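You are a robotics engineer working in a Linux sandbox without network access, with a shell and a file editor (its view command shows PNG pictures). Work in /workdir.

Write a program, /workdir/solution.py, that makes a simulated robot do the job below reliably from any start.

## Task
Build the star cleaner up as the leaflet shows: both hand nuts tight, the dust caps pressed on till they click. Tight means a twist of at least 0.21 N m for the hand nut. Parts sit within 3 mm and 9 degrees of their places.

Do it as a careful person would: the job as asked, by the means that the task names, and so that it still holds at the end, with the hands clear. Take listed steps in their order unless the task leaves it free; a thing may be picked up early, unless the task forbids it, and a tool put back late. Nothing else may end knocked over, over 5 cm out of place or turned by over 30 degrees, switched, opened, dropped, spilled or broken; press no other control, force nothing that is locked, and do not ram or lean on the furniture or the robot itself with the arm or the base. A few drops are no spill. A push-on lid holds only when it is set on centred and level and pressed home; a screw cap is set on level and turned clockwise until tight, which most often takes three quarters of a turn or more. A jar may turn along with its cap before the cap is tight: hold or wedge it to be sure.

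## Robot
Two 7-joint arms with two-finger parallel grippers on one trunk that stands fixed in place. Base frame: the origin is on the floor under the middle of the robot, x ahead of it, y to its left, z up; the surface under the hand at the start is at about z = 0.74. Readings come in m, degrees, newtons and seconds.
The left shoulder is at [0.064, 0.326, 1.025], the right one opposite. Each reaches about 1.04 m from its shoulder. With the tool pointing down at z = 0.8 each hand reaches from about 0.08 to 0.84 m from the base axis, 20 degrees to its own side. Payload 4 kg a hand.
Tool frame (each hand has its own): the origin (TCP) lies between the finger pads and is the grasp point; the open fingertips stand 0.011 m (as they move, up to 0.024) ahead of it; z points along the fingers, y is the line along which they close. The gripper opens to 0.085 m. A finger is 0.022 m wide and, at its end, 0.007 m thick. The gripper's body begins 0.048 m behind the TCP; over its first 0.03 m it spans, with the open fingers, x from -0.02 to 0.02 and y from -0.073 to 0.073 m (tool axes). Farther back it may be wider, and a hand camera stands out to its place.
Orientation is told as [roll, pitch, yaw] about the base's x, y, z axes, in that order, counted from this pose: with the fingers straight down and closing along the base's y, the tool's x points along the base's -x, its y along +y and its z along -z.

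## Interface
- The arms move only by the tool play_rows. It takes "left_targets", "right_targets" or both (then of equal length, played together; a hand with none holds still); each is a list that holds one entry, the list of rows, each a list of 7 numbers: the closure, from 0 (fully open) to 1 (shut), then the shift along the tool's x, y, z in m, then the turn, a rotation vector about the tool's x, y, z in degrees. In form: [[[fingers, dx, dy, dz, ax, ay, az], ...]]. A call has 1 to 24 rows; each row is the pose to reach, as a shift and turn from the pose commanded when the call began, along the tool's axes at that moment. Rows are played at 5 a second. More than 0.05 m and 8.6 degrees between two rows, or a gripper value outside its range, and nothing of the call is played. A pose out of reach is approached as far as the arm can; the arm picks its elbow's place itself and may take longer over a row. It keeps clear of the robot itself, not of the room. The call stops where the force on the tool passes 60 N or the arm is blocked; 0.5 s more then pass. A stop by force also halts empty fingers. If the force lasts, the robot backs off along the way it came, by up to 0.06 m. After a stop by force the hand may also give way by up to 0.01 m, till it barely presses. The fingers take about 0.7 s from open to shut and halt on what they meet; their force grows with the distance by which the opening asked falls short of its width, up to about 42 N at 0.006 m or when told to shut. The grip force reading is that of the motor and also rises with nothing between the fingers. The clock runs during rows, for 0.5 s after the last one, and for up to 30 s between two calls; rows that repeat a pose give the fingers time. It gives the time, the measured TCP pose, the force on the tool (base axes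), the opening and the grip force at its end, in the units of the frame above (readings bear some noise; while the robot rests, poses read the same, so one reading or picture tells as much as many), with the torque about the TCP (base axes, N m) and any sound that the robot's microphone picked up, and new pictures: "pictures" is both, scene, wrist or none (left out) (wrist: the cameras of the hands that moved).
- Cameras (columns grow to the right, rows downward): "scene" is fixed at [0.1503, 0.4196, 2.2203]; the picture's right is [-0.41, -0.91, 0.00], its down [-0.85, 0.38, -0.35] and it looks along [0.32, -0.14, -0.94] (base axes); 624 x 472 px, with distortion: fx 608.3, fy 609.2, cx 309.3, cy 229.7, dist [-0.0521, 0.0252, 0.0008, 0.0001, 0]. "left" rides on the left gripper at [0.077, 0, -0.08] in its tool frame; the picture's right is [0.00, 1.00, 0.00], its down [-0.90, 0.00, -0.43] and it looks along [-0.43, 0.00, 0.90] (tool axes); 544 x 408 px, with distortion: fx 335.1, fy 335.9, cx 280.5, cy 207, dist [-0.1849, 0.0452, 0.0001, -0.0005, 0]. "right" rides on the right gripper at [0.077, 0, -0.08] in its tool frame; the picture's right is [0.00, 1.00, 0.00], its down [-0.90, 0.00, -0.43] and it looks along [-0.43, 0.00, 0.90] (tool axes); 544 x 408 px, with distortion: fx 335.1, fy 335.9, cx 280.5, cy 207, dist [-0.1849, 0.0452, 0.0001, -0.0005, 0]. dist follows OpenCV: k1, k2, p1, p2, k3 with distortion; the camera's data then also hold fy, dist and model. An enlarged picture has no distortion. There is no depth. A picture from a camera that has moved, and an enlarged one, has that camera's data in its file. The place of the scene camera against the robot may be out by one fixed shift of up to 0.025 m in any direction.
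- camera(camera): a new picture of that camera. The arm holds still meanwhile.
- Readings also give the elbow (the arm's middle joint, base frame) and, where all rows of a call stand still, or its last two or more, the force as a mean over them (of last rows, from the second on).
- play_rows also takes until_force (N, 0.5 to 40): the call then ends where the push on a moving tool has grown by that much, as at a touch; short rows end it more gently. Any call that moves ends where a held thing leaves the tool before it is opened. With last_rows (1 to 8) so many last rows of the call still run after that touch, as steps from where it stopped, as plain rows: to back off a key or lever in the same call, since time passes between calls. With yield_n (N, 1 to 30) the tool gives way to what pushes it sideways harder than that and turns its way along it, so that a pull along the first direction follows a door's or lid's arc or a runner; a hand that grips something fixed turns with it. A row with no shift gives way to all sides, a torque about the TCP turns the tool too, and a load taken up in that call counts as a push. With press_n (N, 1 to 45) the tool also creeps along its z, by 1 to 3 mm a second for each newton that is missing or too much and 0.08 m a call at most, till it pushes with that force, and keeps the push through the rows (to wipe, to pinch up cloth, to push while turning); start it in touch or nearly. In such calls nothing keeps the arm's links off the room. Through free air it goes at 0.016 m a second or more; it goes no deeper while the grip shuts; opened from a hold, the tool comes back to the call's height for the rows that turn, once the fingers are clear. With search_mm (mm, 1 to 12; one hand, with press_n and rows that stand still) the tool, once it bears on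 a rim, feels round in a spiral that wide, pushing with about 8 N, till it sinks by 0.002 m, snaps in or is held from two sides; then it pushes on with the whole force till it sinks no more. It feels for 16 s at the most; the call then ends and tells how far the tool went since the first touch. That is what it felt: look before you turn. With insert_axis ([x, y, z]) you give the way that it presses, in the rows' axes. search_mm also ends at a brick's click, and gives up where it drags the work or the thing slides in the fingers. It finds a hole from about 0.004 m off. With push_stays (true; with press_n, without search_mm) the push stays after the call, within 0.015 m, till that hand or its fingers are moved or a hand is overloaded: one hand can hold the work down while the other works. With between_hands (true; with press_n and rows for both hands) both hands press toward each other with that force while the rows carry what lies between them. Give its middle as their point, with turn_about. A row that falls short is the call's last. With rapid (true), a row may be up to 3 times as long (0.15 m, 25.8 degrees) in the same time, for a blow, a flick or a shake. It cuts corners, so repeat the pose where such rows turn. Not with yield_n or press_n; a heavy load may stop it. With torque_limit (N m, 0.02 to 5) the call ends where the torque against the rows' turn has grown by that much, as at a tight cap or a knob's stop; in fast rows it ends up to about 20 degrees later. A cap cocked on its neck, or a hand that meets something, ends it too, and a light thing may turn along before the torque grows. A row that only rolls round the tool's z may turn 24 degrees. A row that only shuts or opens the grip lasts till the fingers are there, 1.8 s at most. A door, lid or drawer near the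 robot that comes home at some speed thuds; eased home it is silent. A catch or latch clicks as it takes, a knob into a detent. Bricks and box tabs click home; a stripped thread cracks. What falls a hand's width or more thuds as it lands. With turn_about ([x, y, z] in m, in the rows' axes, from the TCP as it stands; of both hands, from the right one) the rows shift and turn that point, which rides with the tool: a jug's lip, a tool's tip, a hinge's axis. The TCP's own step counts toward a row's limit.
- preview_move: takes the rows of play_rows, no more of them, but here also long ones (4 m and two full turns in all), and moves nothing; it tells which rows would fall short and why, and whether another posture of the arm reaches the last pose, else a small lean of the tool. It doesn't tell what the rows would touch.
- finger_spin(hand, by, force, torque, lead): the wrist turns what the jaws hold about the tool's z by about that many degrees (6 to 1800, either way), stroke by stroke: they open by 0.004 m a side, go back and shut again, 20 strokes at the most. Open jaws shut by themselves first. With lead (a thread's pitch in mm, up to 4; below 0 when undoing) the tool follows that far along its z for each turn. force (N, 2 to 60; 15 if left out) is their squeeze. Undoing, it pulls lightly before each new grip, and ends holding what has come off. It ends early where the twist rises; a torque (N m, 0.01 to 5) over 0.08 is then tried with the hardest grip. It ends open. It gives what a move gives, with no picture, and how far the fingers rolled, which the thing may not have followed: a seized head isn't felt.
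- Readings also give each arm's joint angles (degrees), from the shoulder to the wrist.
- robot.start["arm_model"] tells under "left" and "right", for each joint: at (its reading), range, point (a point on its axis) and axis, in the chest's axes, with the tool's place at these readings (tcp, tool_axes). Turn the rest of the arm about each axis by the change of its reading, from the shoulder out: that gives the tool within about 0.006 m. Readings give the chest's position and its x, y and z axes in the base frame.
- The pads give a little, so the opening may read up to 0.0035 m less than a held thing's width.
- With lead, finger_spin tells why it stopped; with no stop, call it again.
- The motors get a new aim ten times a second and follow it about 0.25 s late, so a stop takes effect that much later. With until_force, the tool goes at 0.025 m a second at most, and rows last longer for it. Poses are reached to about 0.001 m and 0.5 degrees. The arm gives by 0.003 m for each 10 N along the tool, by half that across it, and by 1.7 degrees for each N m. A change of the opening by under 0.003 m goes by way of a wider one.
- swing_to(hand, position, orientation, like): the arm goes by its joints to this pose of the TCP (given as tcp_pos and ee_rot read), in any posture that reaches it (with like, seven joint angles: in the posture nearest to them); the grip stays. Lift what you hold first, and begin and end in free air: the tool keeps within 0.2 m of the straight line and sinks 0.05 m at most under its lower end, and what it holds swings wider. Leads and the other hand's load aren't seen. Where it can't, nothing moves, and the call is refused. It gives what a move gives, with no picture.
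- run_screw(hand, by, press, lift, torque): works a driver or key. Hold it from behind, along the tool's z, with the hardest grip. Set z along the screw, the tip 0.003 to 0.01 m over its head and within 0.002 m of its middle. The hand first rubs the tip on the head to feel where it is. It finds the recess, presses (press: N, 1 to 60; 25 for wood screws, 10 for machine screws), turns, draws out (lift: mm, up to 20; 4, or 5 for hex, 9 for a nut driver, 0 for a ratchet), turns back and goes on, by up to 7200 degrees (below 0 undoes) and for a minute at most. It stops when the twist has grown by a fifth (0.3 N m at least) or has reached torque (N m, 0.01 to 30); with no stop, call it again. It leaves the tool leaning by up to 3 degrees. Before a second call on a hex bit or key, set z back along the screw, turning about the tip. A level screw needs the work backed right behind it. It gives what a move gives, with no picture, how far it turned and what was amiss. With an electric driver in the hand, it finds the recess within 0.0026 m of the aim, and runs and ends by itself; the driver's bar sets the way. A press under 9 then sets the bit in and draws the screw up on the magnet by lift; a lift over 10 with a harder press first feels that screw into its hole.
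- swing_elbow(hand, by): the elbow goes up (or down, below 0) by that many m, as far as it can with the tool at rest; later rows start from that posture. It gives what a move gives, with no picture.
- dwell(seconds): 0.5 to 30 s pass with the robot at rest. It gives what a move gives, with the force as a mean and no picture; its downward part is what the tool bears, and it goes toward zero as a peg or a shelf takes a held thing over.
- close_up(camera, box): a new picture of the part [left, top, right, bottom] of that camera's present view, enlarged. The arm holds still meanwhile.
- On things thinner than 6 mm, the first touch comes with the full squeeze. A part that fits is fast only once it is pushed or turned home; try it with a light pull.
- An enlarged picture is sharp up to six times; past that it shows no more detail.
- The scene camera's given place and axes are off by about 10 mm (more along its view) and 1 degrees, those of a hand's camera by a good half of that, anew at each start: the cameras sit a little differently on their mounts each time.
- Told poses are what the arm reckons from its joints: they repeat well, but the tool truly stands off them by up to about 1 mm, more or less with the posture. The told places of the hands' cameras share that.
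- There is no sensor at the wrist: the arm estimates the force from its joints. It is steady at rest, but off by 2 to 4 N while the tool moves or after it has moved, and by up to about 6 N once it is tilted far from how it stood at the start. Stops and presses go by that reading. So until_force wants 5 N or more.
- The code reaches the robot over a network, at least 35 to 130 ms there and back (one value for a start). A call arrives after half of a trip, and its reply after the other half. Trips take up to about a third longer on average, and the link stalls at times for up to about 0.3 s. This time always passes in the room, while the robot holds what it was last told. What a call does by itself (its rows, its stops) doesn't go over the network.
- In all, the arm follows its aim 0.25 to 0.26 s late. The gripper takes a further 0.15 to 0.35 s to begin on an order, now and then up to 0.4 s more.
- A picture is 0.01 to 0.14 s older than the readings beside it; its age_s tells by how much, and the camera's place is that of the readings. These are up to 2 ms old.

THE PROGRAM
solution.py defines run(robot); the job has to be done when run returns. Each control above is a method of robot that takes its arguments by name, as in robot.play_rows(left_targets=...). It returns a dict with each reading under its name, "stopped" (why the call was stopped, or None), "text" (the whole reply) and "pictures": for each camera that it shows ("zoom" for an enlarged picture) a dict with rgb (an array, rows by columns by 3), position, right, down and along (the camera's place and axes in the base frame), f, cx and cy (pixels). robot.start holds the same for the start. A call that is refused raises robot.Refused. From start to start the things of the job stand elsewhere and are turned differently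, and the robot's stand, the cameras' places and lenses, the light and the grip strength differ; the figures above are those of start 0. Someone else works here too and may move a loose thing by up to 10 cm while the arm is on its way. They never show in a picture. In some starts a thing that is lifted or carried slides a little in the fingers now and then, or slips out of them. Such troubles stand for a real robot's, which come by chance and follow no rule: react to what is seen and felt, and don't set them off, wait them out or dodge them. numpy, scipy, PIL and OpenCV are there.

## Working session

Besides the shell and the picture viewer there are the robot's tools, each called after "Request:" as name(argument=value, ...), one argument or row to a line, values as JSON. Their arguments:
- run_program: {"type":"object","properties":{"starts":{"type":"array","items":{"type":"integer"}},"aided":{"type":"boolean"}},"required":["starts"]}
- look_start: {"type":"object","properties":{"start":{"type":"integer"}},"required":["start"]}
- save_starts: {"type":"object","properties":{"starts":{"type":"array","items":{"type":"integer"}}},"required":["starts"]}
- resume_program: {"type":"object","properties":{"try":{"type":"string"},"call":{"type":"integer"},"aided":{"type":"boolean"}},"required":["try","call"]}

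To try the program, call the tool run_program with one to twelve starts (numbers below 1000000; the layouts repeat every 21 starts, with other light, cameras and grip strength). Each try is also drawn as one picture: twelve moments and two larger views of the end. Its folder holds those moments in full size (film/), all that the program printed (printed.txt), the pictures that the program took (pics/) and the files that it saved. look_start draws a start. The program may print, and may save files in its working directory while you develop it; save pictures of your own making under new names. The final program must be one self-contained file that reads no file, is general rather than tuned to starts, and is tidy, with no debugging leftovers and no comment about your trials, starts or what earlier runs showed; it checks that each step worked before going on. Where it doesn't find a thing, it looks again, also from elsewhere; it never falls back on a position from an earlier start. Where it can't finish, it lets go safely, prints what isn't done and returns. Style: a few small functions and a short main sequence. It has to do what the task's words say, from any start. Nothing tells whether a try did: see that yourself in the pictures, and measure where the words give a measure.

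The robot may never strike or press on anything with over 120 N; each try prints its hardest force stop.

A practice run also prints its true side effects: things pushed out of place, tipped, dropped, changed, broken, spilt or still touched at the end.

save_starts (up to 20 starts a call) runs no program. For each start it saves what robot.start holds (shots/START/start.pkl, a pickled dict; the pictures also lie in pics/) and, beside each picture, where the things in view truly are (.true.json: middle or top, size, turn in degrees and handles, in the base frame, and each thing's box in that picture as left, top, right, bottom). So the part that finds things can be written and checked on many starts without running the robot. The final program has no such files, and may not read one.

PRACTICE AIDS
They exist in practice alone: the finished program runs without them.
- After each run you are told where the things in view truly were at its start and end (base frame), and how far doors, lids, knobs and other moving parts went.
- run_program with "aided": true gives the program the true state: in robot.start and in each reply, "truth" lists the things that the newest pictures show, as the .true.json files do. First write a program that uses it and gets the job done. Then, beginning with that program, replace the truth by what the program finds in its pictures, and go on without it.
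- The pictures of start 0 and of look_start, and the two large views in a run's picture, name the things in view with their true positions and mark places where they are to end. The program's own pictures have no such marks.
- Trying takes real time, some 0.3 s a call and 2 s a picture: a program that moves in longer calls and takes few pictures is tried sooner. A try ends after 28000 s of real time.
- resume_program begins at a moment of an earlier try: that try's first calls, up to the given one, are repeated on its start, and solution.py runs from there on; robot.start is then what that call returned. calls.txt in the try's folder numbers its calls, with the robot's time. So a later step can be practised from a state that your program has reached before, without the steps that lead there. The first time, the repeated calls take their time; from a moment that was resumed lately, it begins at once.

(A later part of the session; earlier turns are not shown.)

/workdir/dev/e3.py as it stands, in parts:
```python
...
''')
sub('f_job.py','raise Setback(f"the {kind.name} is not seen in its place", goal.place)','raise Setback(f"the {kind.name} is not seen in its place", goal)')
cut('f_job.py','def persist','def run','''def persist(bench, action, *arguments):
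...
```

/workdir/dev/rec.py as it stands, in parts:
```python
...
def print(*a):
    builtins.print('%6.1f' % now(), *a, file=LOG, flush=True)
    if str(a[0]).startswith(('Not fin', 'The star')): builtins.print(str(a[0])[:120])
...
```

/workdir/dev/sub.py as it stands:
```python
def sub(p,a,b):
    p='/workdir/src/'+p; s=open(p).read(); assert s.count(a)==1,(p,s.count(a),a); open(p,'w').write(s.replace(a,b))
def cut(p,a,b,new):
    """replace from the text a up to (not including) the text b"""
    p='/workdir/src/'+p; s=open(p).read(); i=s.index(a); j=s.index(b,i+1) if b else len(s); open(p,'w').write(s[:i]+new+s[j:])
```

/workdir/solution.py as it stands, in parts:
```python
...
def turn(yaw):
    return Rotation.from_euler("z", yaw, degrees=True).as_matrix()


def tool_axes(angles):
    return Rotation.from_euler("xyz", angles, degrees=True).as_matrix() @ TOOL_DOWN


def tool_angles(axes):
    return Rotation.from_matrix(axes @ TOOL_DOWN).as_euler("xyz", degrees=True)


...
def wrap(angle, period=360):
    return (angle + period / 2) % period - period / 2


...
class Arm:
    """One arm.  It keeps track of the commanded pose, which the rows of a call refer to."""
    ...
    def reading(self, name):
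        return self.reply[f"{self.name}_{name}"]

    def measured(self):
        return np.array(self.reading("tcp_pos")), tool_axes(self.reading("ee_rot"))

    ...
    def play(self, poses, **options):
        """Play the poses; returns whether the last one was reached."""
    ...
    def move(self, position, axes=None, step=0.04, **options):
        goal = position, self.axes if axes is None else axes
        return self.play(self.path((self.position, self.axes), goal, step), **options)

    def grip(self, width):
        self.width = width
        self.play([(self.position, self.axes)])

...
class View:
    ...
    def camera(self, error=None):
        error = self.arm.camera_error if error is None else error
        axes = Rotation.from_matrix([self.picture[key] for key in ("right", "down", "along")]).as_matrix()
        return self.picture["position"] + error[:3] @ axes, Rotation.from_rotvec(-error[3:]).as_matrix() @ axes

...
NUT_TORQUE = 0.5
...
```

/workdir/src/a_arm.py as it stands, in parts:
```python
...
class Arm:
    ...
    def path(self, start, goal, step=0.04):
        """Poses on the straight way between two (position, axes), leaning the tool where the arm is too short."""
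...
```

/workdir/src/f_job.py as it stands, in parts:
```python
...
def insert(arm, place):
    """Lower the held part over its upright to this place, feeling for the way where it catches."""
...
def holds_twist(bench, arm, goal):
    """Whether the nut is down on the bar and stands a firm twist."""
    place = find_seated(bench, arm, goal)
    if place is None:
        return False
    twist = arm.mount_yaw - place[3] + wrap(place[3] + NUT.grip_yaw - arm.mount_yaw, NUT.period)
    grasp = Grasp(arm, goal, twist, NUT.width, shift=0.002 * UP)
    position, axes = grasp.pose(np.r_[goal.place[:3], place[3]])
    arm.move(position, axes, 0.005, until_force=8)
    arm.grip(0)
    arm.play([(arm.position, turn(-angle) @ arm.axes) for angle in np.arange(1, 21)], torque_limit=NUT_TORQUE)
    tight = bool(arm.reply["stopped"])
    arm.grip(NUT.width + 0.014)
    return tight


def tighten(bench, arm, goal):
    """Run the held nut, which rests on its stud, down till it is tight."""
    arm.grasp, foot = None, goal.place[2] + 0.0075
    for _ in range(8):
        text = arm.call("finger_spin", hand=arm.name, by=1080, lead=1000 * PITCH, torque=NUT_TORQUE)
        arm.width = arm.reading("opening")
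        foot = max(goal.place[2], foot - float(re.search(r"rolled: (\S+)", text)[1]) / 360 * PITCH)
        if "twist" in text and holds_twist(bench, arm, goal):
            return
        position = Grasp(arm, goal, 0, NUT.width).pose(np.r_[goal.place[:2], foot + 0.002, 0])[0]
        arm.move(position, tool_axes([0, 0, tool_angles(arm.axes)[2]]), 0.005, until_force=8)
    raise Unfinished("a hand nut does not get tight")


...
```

View /workdir/dev/m1.png

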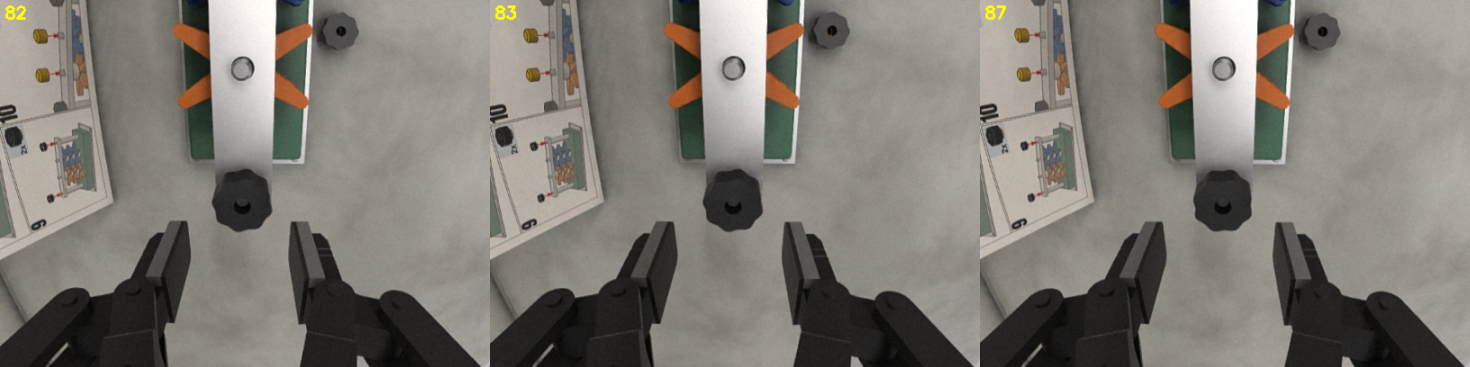

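```bash
cd /workdir; for d in runs/0{08,09,10,11,12,13}_start0; do echo == $d; cut -c1-170 $d/printed.txt | head -60; done | head -190
```

```text
== runs/008_start0
 cmd [0.704  0.4848 0.7646] is [0.704, 0.4847, 0.7642] [0.1, 0.0, 90.1] F [1.1, 0.7, -1.4] T [-0.02, 0.01, 0.17] open 0.0504 0.1 J [-18.7, 65.2, -14.1, 50.8, 14.1, 65.5, 
grip cmd [0.704  0.4848 0.7646] is [0.7041, 0.4848, 0.7645] [0.1, -0.1, 90.1] F [0.2, 0.5, -0.7] T [0.01, -0.15, 0.16] open 0.032 42.1 J [-18.7, 65.2, -14.1, 50.7, 14.1, 
 cmd [0.7039 0.4849 0.7748] is [0.7037, 0.4847, 0.7744] [0.1, 0.0, 90.1] F [-0.6, 2.7, -4.1] T [-0.35, -0.11, -0.05] open 0.032 42.3 J [-18.7, 64.3, -14.2, 50.7, 14.0, 66
 cmd [0.704  0.4849 0.7901] is [0.7042, 0.4845, 0.7903] [0.0, -0.1, 90.1] F [-0.6, 1.1, -1.2] T [-0.12, -0.17, 0.07] open 0.0048 2.1 J [-18.7, 63.3, -14.4, 49.9, 13.9, 68
[{'name': 'bridge bar', 'centre': [0.705, 0.487, 0.746], 'size': [0.232, 0.032, 0.012], 'yaw': -90.0, 'tilt': 0, 'foot_top_z': [0.74, 0.752]}]
 cmd [0.7059 0.4855 0.8038] is [0.7059, 0.4855, 0.8038] [-0.4, -0.2, 90.1] F [-0.3, 1.1, 3.1] T [0.11, -0.12, 0.02] open 0.0 33.5 J [-18.7, 62.4, -14.5, 49.4, 13.8, 69.2,
 cmd [0.7026 0.4848 0.8566] is [0.7012, 0.4845, 0.8532] [0.3, 0.0, 90.1] F [0.3, 0.8, -0.6] T [0.09, -0.12, -0.11] open 0.0 33.7 J [-18.7, 59.3, -14.9, 46.7, 13.3, 75.6, 
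 cmd [0.7038 0.4849 0.929 ] is [0.7035, 0.4848, 0.927] [0.3, 0.0, 90.1] F [0.1, 0.8, -0.8] T [0.02, -0.05, 0.08] open 0.0 33.4 J [-17.9, 57.2, -15.1, 37.4, 12.7, 86.8, 98
[{'name': 'bridge bar', 'centre': [0.705, 0.487, 0.746], 'size': [0.232, 0.032, 0.012], 'yaw': -90.0, 'tilt': 0, 'foot_top_z': [0.74, 0.752]}]
 cmd [0.6745 0.0799 0.9244] is [0.674, 0.0795, 0.9227] [0.3, -0.1, 90.1] F [-0.6, 2.1, -1.1] T [-0.27, -0.28, 0.17] open 0.0 33.4 J [18.0, 57.5, -14.3, 37.3, 11.9, 86.4, 
ins cmd [0.6747 0.08   0.885 ] is [0.6746, 0.0798, 0.8834] [0.3, 0.0, 90.1] F [-0.4, 1.1, -0.3] T [-0.12, -0.17, 0.08] open 0.0 33.3 J [17.6, 58.7, -14.2, 42.2, 12.1, 80.
 cmd [0.6746 0.0799 0.8846] is [0.6745, 0.0798, 0.8834] [0.3, 0.0, 90.1] F [-0.6, 1.1, -0.6] T [-0.13, -0.16, 0.07] open 0.0497 0.0 J [17.6, 58.7, -14.2, 42.2, 12.1, 80.5
 cmd [0.6747 0.0798 0.9498] is [0.6747, 0.0793, 0.9491] [0.3, 0.0, 90.1] F [-0.4, 1.8, -1.4] T [-0.04, -0.26, 0.1] open 0.0497 0.1 J [18.5, 57.3, -14.2, 32.7, 11.8, 91.0,
[{'name': 'bridge bar', 'centre': [0.705, 0.487, 0.746], 'size': [0.232, 0.032, 0.012], 'yaw': -90.0, 'tilt': 0, 'foot_top_z': [0.74, 0.752]}]
 cmd [0.4499 0.4003 1.0499] is [0.4495, 0.4011, 1.0494] [0.2, 0.1, -179.9] F [-0.5, 1.3, -1.0] T [0.08, -0.15, 0.06] open 0.0497 0.0 J [-6.6, 12.4, 5.2, 91.8, -1.3, 75.8,
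swing cmd [ 0.5929 -0.2159  0.8393] is [0.5929, -0.2159, 0.8393] [0.0, 0.1, -179.8] F [1.0, 0.7, -0.3] T [-0.12, 0.24, 0.04] open 0.0851 0.0 J [22.6, 43.9, 18.7, 82.7, -1
 cmd [ 0.5931 -0.216   0.8004] is [0.5932, -0.2161, 0.8008] [-0.3, -0.1, 179.7] F [0.4, 0.6, -0.2] T [-0.14, 0.04, -0.02] open 0.0499 0.0 J [21.7, 47.3, 17.5, 84.2, -16.8
 cmd [ 0.5929 -0.2163  0.7679] is [0.5926, -0.2168, 0.7677] [-0.3, -0.2, 179.6] F [0.9, -0.6, -0.4] T [0.0, 0.14, -0.03] open 0.0504 0.1 J [21.1, 50.2, 16.5, 85.3, -17.6,
grip cmd [ 0.5928 -0.2163  0.7681] is [0.5927, -0.2165, 0.7687] [-0.2, -0.2, 179.6] F [1.4, 0.0, -0.9] T [-0.04, 0.27, -0.11] open 0.0292 41.7 J [21.2, 50.1, 16.5, 85.2, 
 cmd [ 0.593  -0.2158  0.9302] is [0.5932, -0.2153, 0.9309] [0.1, -0.1, 179.6] F [1.1, 0.0, -0.7] T [-0.02, 0.22, 0.04] open 0.0292 41.7 J [22.7, 37.8, 19.2, 75.5, -12.4,
 cmd [ 0.6746 -0.0198  0.9278] is [0.6745, -0.0191, 0.9274] [0.0, -0.1, 90.2] F [0.9, -0.1, -1.3] T [-0.02, 0.01, -0.11] open 0.0292 41.2 J [33.2, 63.7, 35.6, 24.4, -31.7
set cmd [ 0.6743 -0.0198  0.9137] is [0.6743, -0.0198, 0.9137] [0.0, -0.1, 90.3] F [0.9, 0.7, -0.6] T [-0.18, -0.01, 0.02] open 0.0292 41.2 J [33.9, 63.6, 35.3, 27.5, -31
[{'name': 'hand nut', 'centre': [0.748, 0.024, 0.749], 'size': [0.032, 0.032, 0.019], 'yaw': -96.0, 'tilt': 0, 'foot_top_z': [0.74, 0.759]}, {'name': 'hand nut', 'centre'
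31.77259850502014
== runs/009_start0
 cmd [0.704  0.486  0.8098] is [0.7039, 0.486, 0.8095] [0.1, 0.0, 89.6] F [0.1, 1.4, -0.7] T [0.1, -0.21, -0.04] open 0.0504 0.0 J [-18.9, 62.1, -14.7, 48.8, 13.8, 70.5, 
 cmd [0.7039 0.486  0.765 ] is [0.7036, 0.486, 0.7651] [0.2, 0.0, 90.1] F [-0.2, 1.0, -0.6] T [0.05, 0.02, 0.02] open 0.0504 0.1 J [-18.8, 65.1, -14.2, 50.7, 14.2, 65.7, 
grip cmd [0.7038 0.486  0.7651] is [0.7035, 0.486, 0.7654] [0.1, 0.0, 90.1] F [-2.0, 1.8, 0.8] T [-0.28, -0.48, 0.06] open 0.032 41.7 J [-18.9, 65.1, -14.2, 50.7, 14.2, 6
 cmd [0.704 0.486 0.79 ] is [0.7039, 0.4862, 0.7898] [0.1, 0.0, 90.1] F [-1.0, 1.5, -3.3] T [-0.08, -0.29, 0.19] open 0.032 41.5 J [-18.9, 63.4, -14.4, 49.8, 13.9, 68.3, 
 cmd [0.704  0.486  0.8201] is [0.7039, 0.4858, 0.8204] [0.1, 0.0, 90.1] F [-0.1, 3.1, -4.0] T [-0.31, -0.18, -0.13] open 0.032 42.2 J [-18.8, 61.4, -14.7, 48.2, 13.6, 71
 cmd [0.7041 0.486  0.9301] is [0.7045, 0.4859, 0.9305] [0.1, 0.0, 90.1] F [-0.6, 1.9, -2.6] T [-0.2, -0.07, 0.11] open 0.032 42.3 J [-17.9, 57.2, -15.1, 36.7, 12.7, 87.2
 cmd [0.6746 0.08   0.9251] is [0.6744, 0.08, 0.9255] [0.1, 0.0, 90.1] F [-0.8, 1.7, -3.7] T [0.05, -0.24, 0.15] open 0.032 42.0 J [18.0, 57.2, -14.3, 37.5, 12.0, 86.3, 6
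[{'name': 'bridge bar', 'centre': [0.674, 0.081, 0.906], 'size': [0.232, 0.032, 0.012], 'yaw': -90.0, 'tilt': 0, 'foot_top_z': [0.9, 0.912]}]
ins cmd [0.6749 0.0799 0.8908] is [0.6749, 0.0799, 0.8908] [0.1, 0.0, 90.1] F [-1.4, 1.6, -3.0] T [-0.17, -0.2, 0.16] open 0.032 41.5 J [17.6, 58.2, -14.2, 41.7, 12.2, 81
 cmd [0.6749 0.0799 0.8908] is [0.6749, 0.08, 0.8908] [0.1, 0.0, 90.1] F [-1.2, 1.5, -1.8] T [-0.12, -0.29, 0.18] open 0.0504 0.0 J [17.6, 58.2, -14.2, 41.6, 12.2, 81.2, 
 cmd [0.6745 0.0798 0.9501] is [0.6742, 0.0794, 0.9503] [0.1, 0.0, 90.1] F [-1.3, 1.1, -0.3] T [0.09, -0.05, 0.35] open 0.0504 0.1 J [18.4, 57.0, -14.2, 33.3, 11.8, 90.6,
[{'name': 'bridge bar', 'centre': [0.675, 0.081, 0.872], 'size': [0.232, 0.032, 0.012], 'yaw': -90.0, 'tilt': 0, 'foot_top_z': [0.866, 0.878]}]
 cmd [0.4498 0.4002 1.0498] is [0.4493, 0.4006, 1.0492] [-0.1, 0.0, -179.8] F [0.2, 1.5, -2.0] T [-0.08, -0.08, 0.13] open 0.0504 0.0 J [-6.2, 12.3, 5.2, 91.9, -1.0, 75.7
swing cmd [ 0.5927 -0.2156  0.8394] is [0.5927, -0.2156, 0.8394] [-0.1, -0.1, 179.9] F [0.7, -0.5, -0.7] T [0.02, 0.11, 0.01] open 0.0851 0.0 J [22.5, 44.0, 18.6, 82.5, -
 cmd [ 0.5932 -0.2162  0.8001] is [0.5934, -0.2163, 0.8002] [-0.1, -0.1, 179.9] F [0.6, -0.1, -0.5] T [-0.1, 0.13, 0.05] open 0.0499 0.0 J [21.8, 47.3, 17.4, 84.2, -16.6,
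 cmd [ 0.5929 -0.2161  0.7682] is [0.5927, -0.2164, 0.7686] [0.2, 0.1, 179.9] F [1.7, -0.7, -1.5] T [0.2, 0.27, -0.05] open 0.0499 0.0 J [21.6, 50.1, 16.6, 85.4, -17.2, 4
grip cmd [ 0.5928 -0.2162  0.7683] is [0.5926, -0.2164, 0.7685] [0.2, 0.1, 179.9] F [1.9, -0.6, -1.8] T [0.17, 0.27, -0.07] open 0.0292 41.7 J [21.6, 50.1, 16.7, 85.4, -1
 cmd [ 0.593  -0.2161  0.93  ] is [0.5929, -0.2163, 0.9302] [0.2, 0.1, 180.0] F [0.0, 0.7, -0.7] T [-0.13, -0.07, 0.0] open 0.0292 41.8 J [22.7, 37.7, 19.1, 75.9, -12.2, 
 cmd [ 0.6748 -0.02    0.9279] is [0.6751, -0.02, 0.9275] [-0.1, 0.0, 90.1] F [0.1, -1.3, -0.9] T [0.19, -0.07, 0.03] open 0.0292 42.1 J [33.1, 63.7, 35.4, 24.3, -31.4, 9
set cmd [ 0.6744 -0.0197  0.9136] is [0.6744, -0.0197, 0.9136] [-0.1, 0.0, 90.2] F [2.1, -0.5, 0.8] T [0.05, 0.2, -0.05] open 0.0292 42.2 J [33.9, 63.6, 35.2, 27.5, -31.1
[{'name': 'hand nut', 'centre': [0.748, 0.024, 0.749], 'size': [0.032, 0.032, 0.019], 'yaw': -96.0, 'tilt': 0, 'foot_top_z': [0.74, 0.759]}, {'name': 'hand nut', 'centre'
40.26023554801941
== runs/010_start0
spin cmd [ 0.6742 -0.0201  0.911 ] is [0.6742, -0.0201, 0.911] [0.0, -0.1, 39.7] F [0.0, -1.3, -0.7] T [0.19, -0.07, 0.01] open 0.0444 0.1 J [31.4, 62.6, 22.2, 28.1, -19.
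['stopped', 'text', 't', 'chest position', 'chest axes', 'fingers rolled', 'strokes', 'truth', 'pictures']
{'name': 'hand nut', 'centre': [0.748, 0.024, 0.749], 'size': [0.032, 0.032, 0.019], 'yaw': -96.0, 'tilt': 0, 'foot_top_z': [0.74, 0.759]} 48.726900815963745
spin cmd [ 0.6741 -0.0204  0.9094] is [0.6741, -0.0204, 0.9094] [0.6, -0.5, 49.9] F [0.0, -1.6, -1.5] T [0.17, -0.02, -0.01] open 0.0444 0.1 J [30.3, 62.2, 18.2, 28.7, -1
['stopped', 'text', 't', 'chest position', 'chest axes', 'fingers rolled', 'strokes', 'truth', 'pictures']
{'name': 'hand nut', 'centre': [0.674, -0.02, 0.89], 'size': [0.032, 0.032, 0.019], 'yaw': -63.0, 'tilt': 0, 'foot_top_z': [0.88, 0.899]} 98.54829406738281
spin cmd [ 0.6738 -0.0193  0.9104] is [0.6738, -0.0193, 0.9104] [-0.6, -0.3, 113.8] F [2.4, -0.2, -0.4] T [0.06, 0.41, -0.04] open 0.0444 0.0 J [29.0, 61.5, 10.4, 29.6, -
['stopped', 'text', 't', 'chest position', 'chest axes', 'fingers rolled', 'strokes', 'truth', 'pictures']
{'name': 'hand nut', 'centre': [0.674, -0.02, 0.887], 'size': [0.032, 0.032, 0.019], 'yaw': -45.0, 'tilt': 0, 'foot_top_z': [0.878, 0.897]} 149.64054465293884
spin cmd [ 0.6739 -0.0193  0.9105] is [0.6739, -0.0193, 0.9105] [-0.5, -0.3, 113.3] F [0.0, -0.7, -1.0] T [0.0, -0.02, -0.03] open 0.0444 0.1 J [29.0, 61.7, 10.5, 29.1, -
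['stopped', 'text', 't', 'chest position', 'chest axes', 'fingers rolled', 'strokes', 'truth', 'pictures']
{'name': 'hand nut', 'centre': [0.674, -0.02, 0.887], 'size': [0.032, 0.032, 0.019], 'yaw': -45.0, 'tilt': 0, 'foot_top_z': [0.878, 0.897]} 159.42665076255798
== runs/011_start0
 cmd [ 0.6746 -0.0199  0.9052] is [0.6747, -0.0198, 0.9053] [0.0, 0.1, 113.3] F [1.3, -1.6, -0.5] T [0.14, 0.19, -0.04] open 0.0423 0.1 J [29.0, 62.7, 10.6, 28.0, -9.3, 8
open cmd [ 0.6746 -0.0199  0.9052] is [0.6747, -0.0198, 0.9053] [0.0, 0.1, 113.3] F [1.1, -1.2, -0.4] T [0.08, 0.17, -0.04] open 0.0423 0.0 J [29.0, 62.7, 10.6, 28.0, -9.
grip cmd [ 0.6746 -0.0199  0.9052] is [0.6743, -0.0199, 0.9054] [0.1, 0.1, 113.2] F [0.2, -1.4, -0.1] T [-0.13, 0.38, -0.05] open 0.0292 42.2 J [29.0, 62.6, 10.6, 28.0, -
-2 [0.1, 0.1, 115.0] [-0.09, 0.2, -0.09] [0.2, -1.5, -0.1] 0.0292 -43.0 []
-2 [0.1, 0.1, 116.9] [-0.15, 0.33, -0.09] [0.9, -0.9, -1.6] 0.0292 -41.0 []
-2 [0.1, 0.1, 119.0] [-0.02, -0.19, -0.12] [0.9, -0.5, -1.1] 0.0292 -39.0 []
-4 [0.0, 0.0, 123.0] [-0.27, -0.05, -0.05] [0.6, 0.2, -0.7] 0.0292 -35.0 []
-4 [0.0, 0.0, 127.0] [0.02, -0.11, 0.04] [0.1, -0.5, -0.5] 0.0292 -31.0 []
-4 [0.0, 0.0, 131.1] [0.06, 0.32, -0.07] [2.2, -0.9, -0.8] 0.0292 -27.0 []
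-4 [0.0, 0.0, 135.4] [-0.05, 0.14, -0.06] [1.4, -0.3, -0.5] 0.0292 -23.0 []
4 [0.0, 0.0, 131.1] [0.03, 0.14, -0.02] [1.4, -0.4, -0.8] 0.0292 -27.0 []
4 [0.0, 0.0, 127.3] [0.0, -0.04, 0.15] [0.7, -0.3, -1.4] 0.0292 -31.0 []
4 [0.0, 0.0, 123.5] [0.05, 0.0, 0.05] [0.6, -0.1, -0.8] 0.0292 -35.0 []
4 [0.1, 0.0, 119.6] [0.08, 0.16, 0.0] [1.0, -1.9, 0.1] 0.0292 -38.0 []
2 [0.1, 0.0, 117.5] [0.32, 0.22, 0.05] [1.1, -1.9, 0.1] 0.0292 -40.0 []
2 [0.0, -0.1, 115.6] [-0.01, 0.29, 0.08] [0.6, -1.5, -0.7] 0.0292 -42.0 []
2 [0.0, -0.1, 113.6] [0.48, -0.22, 0.13] [-0.2, -2.2, -1.7] 0.0292 -44.0 []
2 [0.0, -0.1, 111.7] [0.15, -0.17, 0.21] [-0.8, -1.5, -0.2] 0.0292 -46.0 []
2 [0.0, -0.1, 109.6] [0.35, -0.34, 0.3] [-1.0, -2.9, 0.1] 0.0292 -48.0 []
2 [0.0, -0.1, 107.7] [0.2, 0.34, 0.26] [2.7, -1.0, -1.0] 0.0292 -49.0 []
2 [0.0, -0.1, 105.9] [0.42, -0.09, 0.16] [0.8, -2.3, -1.7] 0.0292 -51.0 []
2 [-0.1, -0.1, 103.9] [0.05, 0.25, 0.27] [-0.1, -1.1, -0.5] 0.0292 -53.0 []
2 [-0.1, -0.1, 101.8] [-0.26, 0.26, 0.53] [0.6, -0.5, -1.1] 0.0292 -55.0 []
2 [-0.1, -0.1, 99.9] [-0.23, 0.27, 0.39] [0.2, 0.0, 0.3] 0.0292 -56.0 []
2 [-0.1, -0.1, 97.9] [0.07, 0.47, 0.39] [2.4, 0.3, -1.3] 0.0292 -58.0 []
2 [-0.1, -0.1, 96.1] [0.18, 0.08, 0.31] [-0.2, -1.9, -1.5] 0.0297 -60.0 []
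2 [-0.1, -0.1, 94.2] [0.12, -0.14, 0.43] [1.1, -2.0, -1.7] 0.0297 -61.0 []
2 [-0.1, -0.1, 92.2] [0.09, -0.11, 0.54] [0.6, -2.1, -0.7] 0.0297 -63.0 []
== runs/012_start0
0 [-0.1, -0.1, 92.0] 0.42 [0.28, 0.06, 0.22] 0.0297 -64.0 []
5 [-0.1, -0.2, 87.5] 0.55 [0.36, 0.26, 0.17] 0.0297 -68.0 []
5 [-0.1, -0.2, 82.8] 0.69 [0.55, 0.48, 0.68] 0.0299 -71.0 []
5 [0.0, -0.1, 77.4] 0.74 [0.28, 0.14, 0.23] 0.0304 -72.0 []
5 [0.0, -0.2, 72.2] 0.58 [0.17, 0.03, 0.11] 0.0313 -72.0 []
5 [0.0, 0.3, 67.0] 0.44 [0.04, 0.01, -0.04] 0.0315 -72.0 []
5 [-0.1, -0.2, 61.9] 0.36 [0.26, 0.17, 0.19] 0.0315 -72.0 []
5 [0.0, -0.2, 56.7] 0.31 [0.11, -0.15, -0.27] 0.0313 -72.0 []
5 [0.0, -0.3, 51.4] 0.24 [-0.02, -0.17, -0.32] 0.0308 -72.0 []
5 [0.0, 0.2, 46.2] -0.03 [0.16, -0.18, -0.38] 0.0304 -72.0 []
5 [0.1, 0.1, 41.9] 0.38 [0.22, 0.13, 0.12] 0.0292 -72.0 []
5 [0.0, 0.1, 37.9] 0.93 [0.54, 0.43, 0.44] 0.0297 -73.0 []
5 [0.1, 0.1, 32.8] 0.9 [0.68, 0.42, 0.43] 0.0299 -75.0 []
 cmd [ 0.6744 -0.0199  0.9046] is [0.6744, -0.0199, 0.9046] [0.0, 0.1, 31.1] F [1.9, -0.8, -2.5] T [0.02, 0.34, 0.09] open 0.0499 0.0 J [31.2, 62.9, 21.3, 28.3, -18.9, 90
 cmd [ 0.6743 -0.02    0.9449] is [0.674, -0.0203, 0.9454] [0.0, 0.0, 31.0] F [0.2, 0.4, -1.0] T [-0.15, -0.02, -0.03] open 0.0499 0.1 J [29.9, 63.4, 21.2, 19.4, -19.1, 9
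 cmd [ 0.6756 -0.1919  0.93  ] is [0.6744, -0.1917, 0.9301] [0.2, -0.1, 179.7] F [1.1, 0.7, -1.7] T [-0.06, 0.19, -0.06] open 0.04 0.1 J [11.2, 49.9, -3.8, 50.6, 3.1, 79.
 cmd [ 0.6758 -0.192   0.8301] is [0.6752, -0.1922, 0.8303] [0.0, 0.1, 179.6] F [0.5, -1.0, -1.1] T [0.13, 0.08, 0.05] open 0.04 0.0 J [11.0, 54.7, -3.5, 59.5, 3.2, 65.7,
 cmd [ 0.676  -0.192   0.7689] is [0.6758, -0.192, 0.7686] [0.0, 0.1, 179.6] F [1.0, -0.3, -1.2] T [0.0, 0.21, 0.0] open 0.04 0.0 J [11.1, 59.3, -3.2, 61.9, 3.3, 58.8, -1
grip cmd [ 0.6759 -0.192   0.769 ] is [0.6758, -0.192, 0.7694] [0.0, 0.2, 179.6] F [1.1, -0.4, -0.5] T [0.02, 0.08, -0.1] open 0.0216 42.3 J [11.1, 59.2, -3.2, 61.9, 3.3,
 cmd [ 0.676 -0.192  0.93 ] is [0.676, -0.1921, 0.93] [0.0, 0.1, 179.6] F [0.3, -1.8, -1.4] T [0.18, -0.04, 0.03] open 0.0216 41.7 J [11.3, 50.0, -3.3, 50.5, 2.6, 79.5, -
 cmd [ 0.6759 -0.0699  0.9299] is [0.6756, -0.0696, 0.9297] [0.0, 0.1, 179.6] F [1.3, -1.1, -0.3] T [0.05, 0.29, -0.05] open 0.0216 42.1 J [22.1, 57.3, -2.5, 35.2, 2.1, 8
 cmd [0.6743 0.0362 0.9252] is [0.6738, 0.0046, 0.926] [1.3, 5.2, 122.3] F [0.0, -0.8, -0.2] T [-0.02, 0.06, 0.01] open 0.0216 41.8 J [31.0, 72.3, 9.5, 2.4, -3.9, 106.4, 
 cmd [0.6731 0.0383 0.9253] is [0.6688, 0.013, 0.9262] [0.9, 1.1, 114.3] F [1.3, -0.6, -0.3] T [-0.07, 0.05, -0.02] open 0.0216 42.0 J [29.9, 71.9, 8.7, 3.0, -7.6, 106.1,
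press 6 cmd [0.6745 0.0467 0.902 ] is [0.6683, 0.0225, 0.9072] [0.5, 1.1, 114.3] F [1.8, -1.8, 2.9] T [0.12, 0.02, 0.05] open 0.0216 41.7 J [31.1, 70.2, 8.3, 10.6, -6.9, 
[{'name': 'dust cap', 'centre': [0.668, 0.021, 0.887], 'size': [0.022, 0.022, 0.018], 'yaw': -169.0, 'tilt': 1, 'foot_top_z': [0.878, 0.896]}]
press 10 cmd [0.6745 0.0467 0.902 ] is [0.6682, 0.0226, 0.9072] [0.5, 1.1, 114.3] F [1.6, -2.1, 4.5] T [0.12, 0.07, 0.0] open 0.0216 41.7 J [31.1, 70.2, 8.3, 10.6, -6.9, 
[{'name': 'dust cap', 'centre': [0.668, 0.021, 0.887], 'size': [0.022, 0.022, 0.018], 'yaw': -169.0, 'tilt': 1, 'foot_top_z': [0.878, 0.896]}]
press 15 cmd [0.6745 0.0467 0.902 ] is [0.6681, 0.0226, 0.9072] [0.5, 1.1, 114.3] F [1.8, -1.9, 4.3] T [0.12, 0.09, -0.01] open 0.0216 41.4 J [31.1, 70.2, 8.3, 10.6, -6.9
[{'name': 'dust cap', 'centre': [0.668, 0.021, 0.887], 'size': [0.022, 0.022, 0.018], 'yaw': -169.0, 'tilt': 1, 'foot_top_z': [0.878, 0.896]}]
press 20 cmd [0.6745 0.0467 0.902 ] is [0.6681, 0.0227, 0.9072] [0.5, 1.1, 114.3] F [1.5, -1.8, 4.7] T [0.07, 0.09, 0.02] open 0.0216 41.6 J [31.1, 70.2, 8.3, 10.6, -6.9,
[{'name': 'dust cap', 'centre': [0.668, 0.021, 0.887], 'size': [0.022, 0.022, 0.018], 'yaw': -169.0, 'tilt': 1, 'foot_top_z': [0.878, 0.896]}]
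 cmd [0.6728 0.0408 0.9033] is [0.6679, 0.0229, 0.9072] [0.6, 1.1, 114.4] F [1.1, -0.9, -0.7] T [0.08, 0.14, 0.1] open 0.0396 0.0 J [31.2, 70.1, 8.3, 10.8, -6.9, 99.8, -9
 cmd [0.6734 0.018  0.9267] is [0.6702, 0.0119, 0.9167] [0.7, 3.9, 108.9] F [-0.3, -1.6, -1.9] T [0.26, 0.01, -0.01] open 0.0396 0.1 J [31.0, 73.0, 12.2, 2.2, -8.1, 106.2
== runs/013_start0
 cmd [ 0.6759 -0.1922  0.7692] is [0.6759, -0.1922, 0.7692] [0.0, 0.2, 179.6] F [1.0, -0.7, -1.2] T [0.06, 0.12, -0.05] open 0.0396 0.1 J [11.1, 59.2, -3.2, 61.9, 3.3, 58
 cmd [ 0.6759 -0.192   0.8001] is [0.6758, -0.192, 0.8003] [0.0, 0.2, 179.6] F [0.4, -0.3, -1.4] T [-0.03, 0.04, 0.06] open 0.0396 0.1 J [11.2, 56.8, -3.2, 60.9, 3.1, 62.
 cmd [ 0.6759 -0.1919  0.8001] is [0.6755, -0.1917, 0.8003] [0.0, 9.8, -179.9] F [1.2, -0.4, -0.4] T [-0.06, 0.15, 0.02] open 0.0396 0.0 J [12.8, 50.9, -1.7, 75.3, 5.1, 4
 cmd [ 0.6761 -0.192   0.7689] is [0.6763, -0.192, 0.7687] [0.0, 9.7, -180.0] F [1.2, -0.8, -0.3] T [0.07, 0.12, 0.09] open 0.0396 0.1 J [12.8, 53.7, -1.5, 76.0, 5.2, 41.
grip cmd [ 0.6761 -0.192   0.7688] is [0.6763, -0.192, 0.7686] [0.0, 9.7, -180.0] F [1.1, -0.8, -0.2] T [0.04, 0.11, 0.05] open 0.0216 42.2 J [12.8, 53.7, -1.5, 76.0, 5.2
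 cmd [ 0.6759 -0.192   0.9301] is [0.6756, -0.192, 0.9303] [-0.1, 9.9, -180.0] F [1.8, -1.4, -1.2] T [0.07, 0.16, 0.12] open 0.0216 42.0 J [12.6, 42.1, -2.1, 66.9, 4.2, 6
 cmd [0.6744 0.0468 0.925 ] is [0.6739, 0.0473, 0.9248] [0.2, 10.4, -149.8] F [0.7, -1.0, -0.6] T [0.11, 0.12, 0.04] open 0.0216 42.0 J [29.3, 57.1, -8.1, 37.9, 7.8, 75.0
[{'name': 'dust cap', 'centre': [0.674, 0.047, 0.905], 'size': [0.022, 0.022, 0.018], 'yaw': -74.0, 'tilt': 1, 'foot_top_z': [0.896, 0.915]}]
press 6 cmd [0.6742 0.047  0.9076] is [0.6742, 0.047, 0.9076] [0.2, 10.3, -149.9] F [0.4, -0.8, 1.2] T [0.0, 0.18, 0.03] open 0.0216 41.7 J [29.2, 57.6, -8.0, 40.1, 7.8, 
t: 395.9
left_tcp_pos: [0.4497, 0.3999, 1.049]
left_ee_rot: [-0.2, 0.0, -179.9]
left_contact_force: [0.6, 3.3, -1.0]
left_torque: [-0.33, 0.03, 0.12]
left_opening: 0.0504
left_grasp_force: 0.0
left_joint angles: [-6.2, 12.4, 5.2, 91.9, -0.9, 75.8, 11.3]
left_elbow: [0.1501, 0.3449, 1.4361]
right_tcp_pos: [0.6742, 0.047, 0.9076]
right_ee_rot: [0.2, 10.3, -149.9]
right_contact_force: [0.4, -0.8, 1.2]
right_torque: [0.0, 0.18, 0.03]
right_opening: 0.0216
right_grasp_force: 41.7
right_joint angles: [29.2, 57.6, -8.0, 40.1, 7.8, 72.4, -4.5]
right_elbow: [0.3719, -0.1621, 1.251]
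right joints allow a turn about the tool's z of: [180.0, -190.0]
chest position: [0.0001, -0.0, 1.025]
chest axes: [[1.0, 0.0, 0.0], [0.0, 1.0, 0.0], [0.0, 0.0, 1.0]]
stopped in row 1 (right hand): the force on the tool changed by as much as was asked; the commanded pose now lies on the row's line, as far along as the tool got
[{'name': 'dust cap', 'centre': [0.674, 0.047, 0.888], 'size': [0.022, 0.022, 0.018], 'yaw': -74.0, 'tilt': 1, 'foot_top_z': [0.879, 0.897]}]
press 8 cmd [0.6737 0.0468 0.9062] is [0.6737, 0.0468, 0.9062] [0.2, 10.5, -149.8] F [0.0, -0.9, -1.0] T [0.05, 0.12, 0.14] open 0.0216 41.8 J [29.2, 57.3, -8.0, 40.9, 7.
t: 397.2
left_tcp_pos: [0.4497, 0.3999, 1.049]
left_ee_rot: [-0.2, 0.0, -179.9]
left_contact_force: [-0.7, 1.0, -0.3]
left_torque: [-0.09, -0.18, 0.12]
left_opening: 0.0504
left_grasp_force: 0.1
left_joint angles: [-6.2, 12.4, 5.2, 91.9, -1.0, 75.8, 11.3]
left_elbow: [0.1501, 0.3449, 1.4361]
right_tcp_pos: [0.6737, 0.0468, 0.9062]
right_ee_rot: [0.2, 10.5, -149.8]
right_contact_force: [0.0, -0.9, -1.0]
right_torque: [0.05, 0.12, 0.14]
right_opening: 0.0216
right_grasp_force: 41.8
right_joint angles: [29.2, 57.3, -8.0, 40.9, 7.8, 71.7, -4.5]
right_elbow: [0.3711, -0.1618, 1.2529]
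right joints allow a turn about the tool's z of: [180.0, -190.0]
chest position: [0.0001, -0.0, 1.025]
chest axes: [[1.0, 0.0, 0.0], [0.0, 1.0, 0.0], [0.0, 0.0, 1.0]]
heard: snap
stopped in row 2 (right hand): the force on the tool changed by as much as was asked; the commanded pose now lies on the row's line, as far along as the tool got
[{'name': 'dust cap', 'centre': [0.674, 0.047, 0.887], 'size': [0.022, 0.022, 0.018], 'yaw': -74.0, 'tilt': 0, 'foot_top_z': [0.878, 0.896]}]
press 8 cmd [0.6737 0.0468 0.9062] is [0.6737, 0.0468, 0.9062] [0.2, 10.6, -149.8] F [0.3, -1.1, -0.6] T [0.06, 0.23, 0.15] open 0.0216 41.1 J [29.2, 57.2, -8.0, 41.1, 7.
t: 398.3
left_tcp_pos: [0.4497, 0.3999, 1.049]
left_ee_rot: [-0.2, 0.0, -179.9]
left_contact_force: [0.1, 1.6, -1.8]
```

```bash
cd /workdir; cat > dev/x_twist.py <<'E'


def _run(robot):
    arm = Arm(robot, "left", 1)
    arm.width = 0
    def yaw():
        tr = [t for t in robot.camera(camera='left')['truth'] if t['name'] == 'hand nut' and t['centre'][2] > 0.8]
        return tr[0]['yaw'] if tr else None
    def row(step):
        arm.play([(arm.position, turn(step * k / 3) @ arm.axes) for k in (1, 2, 3)] )
        print(step, 'torque', arm.reading('torque')[2], arm.reading('opening'), round(tool_angles(arm.measured()[1])[2], 1), yaw())
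    print(yaw())
    held = arm.reading('opening')
    arm.play([(arm.position, turn(-angle) @ arm.axes) for angle in np.arange(1, 21)], torque_limit=NUT_TORQUE)
    print('after', held, arm.reading('opening'), arm.reply['stopped'], arm.reading('torque'), yaw())
    arm.grip(0.044)
    y = 100 + wrap(yaw() + 22.5 - 100, 45)
    arm.move(arm.position, tool_axes([0, 0, y])); arm.grip(0); arm.grip(0)
    for k in range(16): row(3)
    for k in range(26): row(-2)
E
cat src/*.py dev/rec.py dev/x_twist.py > solution.py
```

```text
(no output)
```

Request:
resume_program(
  try="031_start129",
  call=368,
  aided=true,
)

```text
start 129: the program ran to its end; ended at 1042 s after 92 calls; force stops 0; side effects: star nut is still touched; picture: runs/033_start129/film.png
truly, at the start (base frame, m): orange star wheel middle [0.49, 0.161, 0.747], turned -18.0 degrees; spacer ring middle [0.567, -0.18, 0.747], turned 56.0 degrees; blue star wheel middle [0.581, -0.419, 0.747], turned 66.0 degrees; spacer ring middle [0.706, 0.104, 0.747], turned 136.0 degrees; orange star wheel middle [0.451, 0.005, 0.747], turned -82.0 degrees; spacer ring middle [0.773, -0.08, 0.747], turned 25.0 degrees; blue star wheel middle [0.333, -0.269, 0.747], turned -110.0 degrees; spacer ring middle [0.397, -0.146, 0.747], turned -116.0 degrees; orange star wheel middle [0.605, 0.328, 0.747], turned 172.0 degrees; spacer ring middle [0.549, -0.12, 0.747], turned 17.0 degrees; blue star wheel middle [0.718, -0.352, 0.747], turned 36.0 degrees; spacer ring middle [0.538, 0.052, 0.747], turned -52.0 degrees; bridge bar middle [0.792, 0.253, 0.746], turned -50.0 degrees; hand nut middle [0.592, -0.064, 0.749], turned 135.0 degrees; dust cap middle [0.687, -0.482, 0.749], turned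 66.0 degrees; hand nut middle [0.794, -0.492, 0.749], turned -170.0 degrees
truly, at the end (base frame, m): orange star wheel middle [0.674, -0.037, 0.815], turned 30.0 degrees; blue star wheel middle [0.674, -0.102, 0.801], turned 150.0 degrees; orange star wheel middle [0.674, -0.037, 0.787], turned -30.0 degrees; blue star wheel middle [0.674, -0.102, 0.857], turned -30.0 degrees; orange star wheel middle [0.674, -0.037, 0.843], turned -150.0 degrees; blue star wheel middle [0.674, -0.102, 0.829], turned 150.0 degrees; bridge bar middle [0.674, -0.07, 0.872], turned 90.0 degrees; hand nut middle [0.592, -0.064, 0.749], turned 135.0 degrees; dust cap middle [0.687, -0.482, 0.749], turned 66.0 degrees; hand nut middle [0.674, 0.03, 0.887], turned 127.0 degrees; dust cap middle [0.627, -0.262, 0.749], turned -107.0 degrees; leaflet middle [0.916, -0.102, 0.873], turned -91.0 degrees
```

```bash
cd /workdir; cat runs/033_start129/log.txt | cut -c1-120
```

```text
 967.3 124.0
 975.0 after 0.0292 0.0315 None [-0.03, -0.26, 0.18] 123.0
 982.0 3 torque -0.64 0.0297 102.4 123.0
 983.5 3 torque -0.59 0.0297 105.4 126.0
 985.0 3 torque -0.49 0.0299 108.6 127.0
 986.4 3 torque -0.48 0.0299 111.8 129.0
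 987.9 3 torque -0.39 0.0299 114.5 132.0
 989.4 3 torque -0.47 0.0299 118.1 135.0
 990.8 3 torque -0.45 0.0299 120.9 138.0
 992.3 3 torque -0.43 0.0299 124.0 141.0
 993.7 3 torque -0.42 0.0299 127.3 144.0
 995.2 3 torque -0.18 0.0299 130.2 147.0
 996.7 3 torque -0.14 0.0299 133.3 150.0
 998.1 3 torque -0.21 0.0299 136.2 153.0
 999.6 3 torque -0.37 0.0299 139.3 156.0
1001.0 3 torque -0.25 0.0299 142.1 159.0
1002.5 3 torque -0.14 0.0299 145.2 162.0
1004.0 3 torque -0.15 0.0299 148.3 165.0
1005.5 -2 torque -0.14 0.0299 146.3 164.0
1007.0 -2 torque -0.17 0.0297 144.3 164.0
1008.4 -2 torque -0.07 0.0297 142.7 163.0
1009.9 -2 torque 0.0 0.0297 140.5 161.0
1011.3 -2 torque -0.13 0.0297 138.7 159.0
1012.8 -2 torque -0.16 0.0297 136.7 157.0
1014.3 -2 torque -0.17 0.0297 134.4 155.0
1015.7 -2 torque -0.17 0.0297 132.7 154.0
1017.2 -2 torque -0.23 0.0297 130.6 152.0
1018.7 -2 torque -0.22 0.0292 128.7 150.0
1020.1 -2 torque -0.23 0.0292 126.6 148.0
1021.6 -2 torque -0.12 0.0292 124.6 146.0
1023.1 -2 torque 0.03 0.0292 122.7 144.0
1024.6 -2 torque -0.04 0.0292 120.9 143.0
1026.0 -2 torque -0.18 0.0292 118.9 141.0
1027.5 -2 torque 0.04 0.0292 116.9 139.0
1029.0 -2 torque 0.01 0.0292 115.0 138.0
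1030.4 -2 torque 0.14 0.0292 112.8 136.0
1031.9 -2 torque 0.18 0.0292 111.0 134.0
1033.5 -2 torque 0.13 0.0292 109.3 133.0
1035.0 -2 torque 0.2 0.0297 107.2 131.0
1036.5 -2 torque 0.06 0.0297 105.1 129.0
1037.9 -2 torque 0.2 0.0297 103.2 128.0
1039.4 -2 torque 0.17 0.0299 101.2 128.0
1040.9 -2 torque 0.34 0.0299 99.2 127.0
1042.3 -2 torque 0.21 0.0304 97.1 127.0
1042.3 cpu 0.5876003000000001
1042.3 maxrss MB 125 (-1, -1)
```

```bash
cd /workdir; python3 - <<'E'
import sys; sys.path.insert(0,'dev')
from sub import *
sub('f_job.py','''    arm.grip(0)
    arm.play([(arm.position, turn(-angle) @ arm.axes) for angle in np.arange(1, 21)], torque_limit=NUT_TORQUE)
    tight = bool(arm.reply["stopped"])
''','''    arm.grip(0)
    held = arm.reading("opening")
    arm.play([(arm.position, turn(-angle) @ arm.axes) for angle in np.arange(1, 21)], torque_limit=NUT_TORQUE)
    tight = bool(arm.reply["stopped"]) or arm.reading("opening") > held + 0.001
''')
sub('f_job.py','"""Whether the nut is down on the bar and stands a firm twist."""','"""Whether the nut is down on the bar and stands the full torque, or forces the hardest grip open over its lobes."""')
sub('f_job.py','if "twist" in text and','if "stopped" in text and')
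E
awk 'length>120' src/*.py; cat > solution.py <<'E'
def run(robot):
    r = robot.play_rows(left_targets=[[[1,0,0,0,0,0,0]]*6], right_targets=[[[1,0,0,0,0,0,0]]*6])
    print("GRIP", r["left_grasp_force"], r["right_grasp_force"])
E
ls shots | tr '\n' ' '
```

```text
0 1 10 2 3 4 5 6 7 8 9 
```

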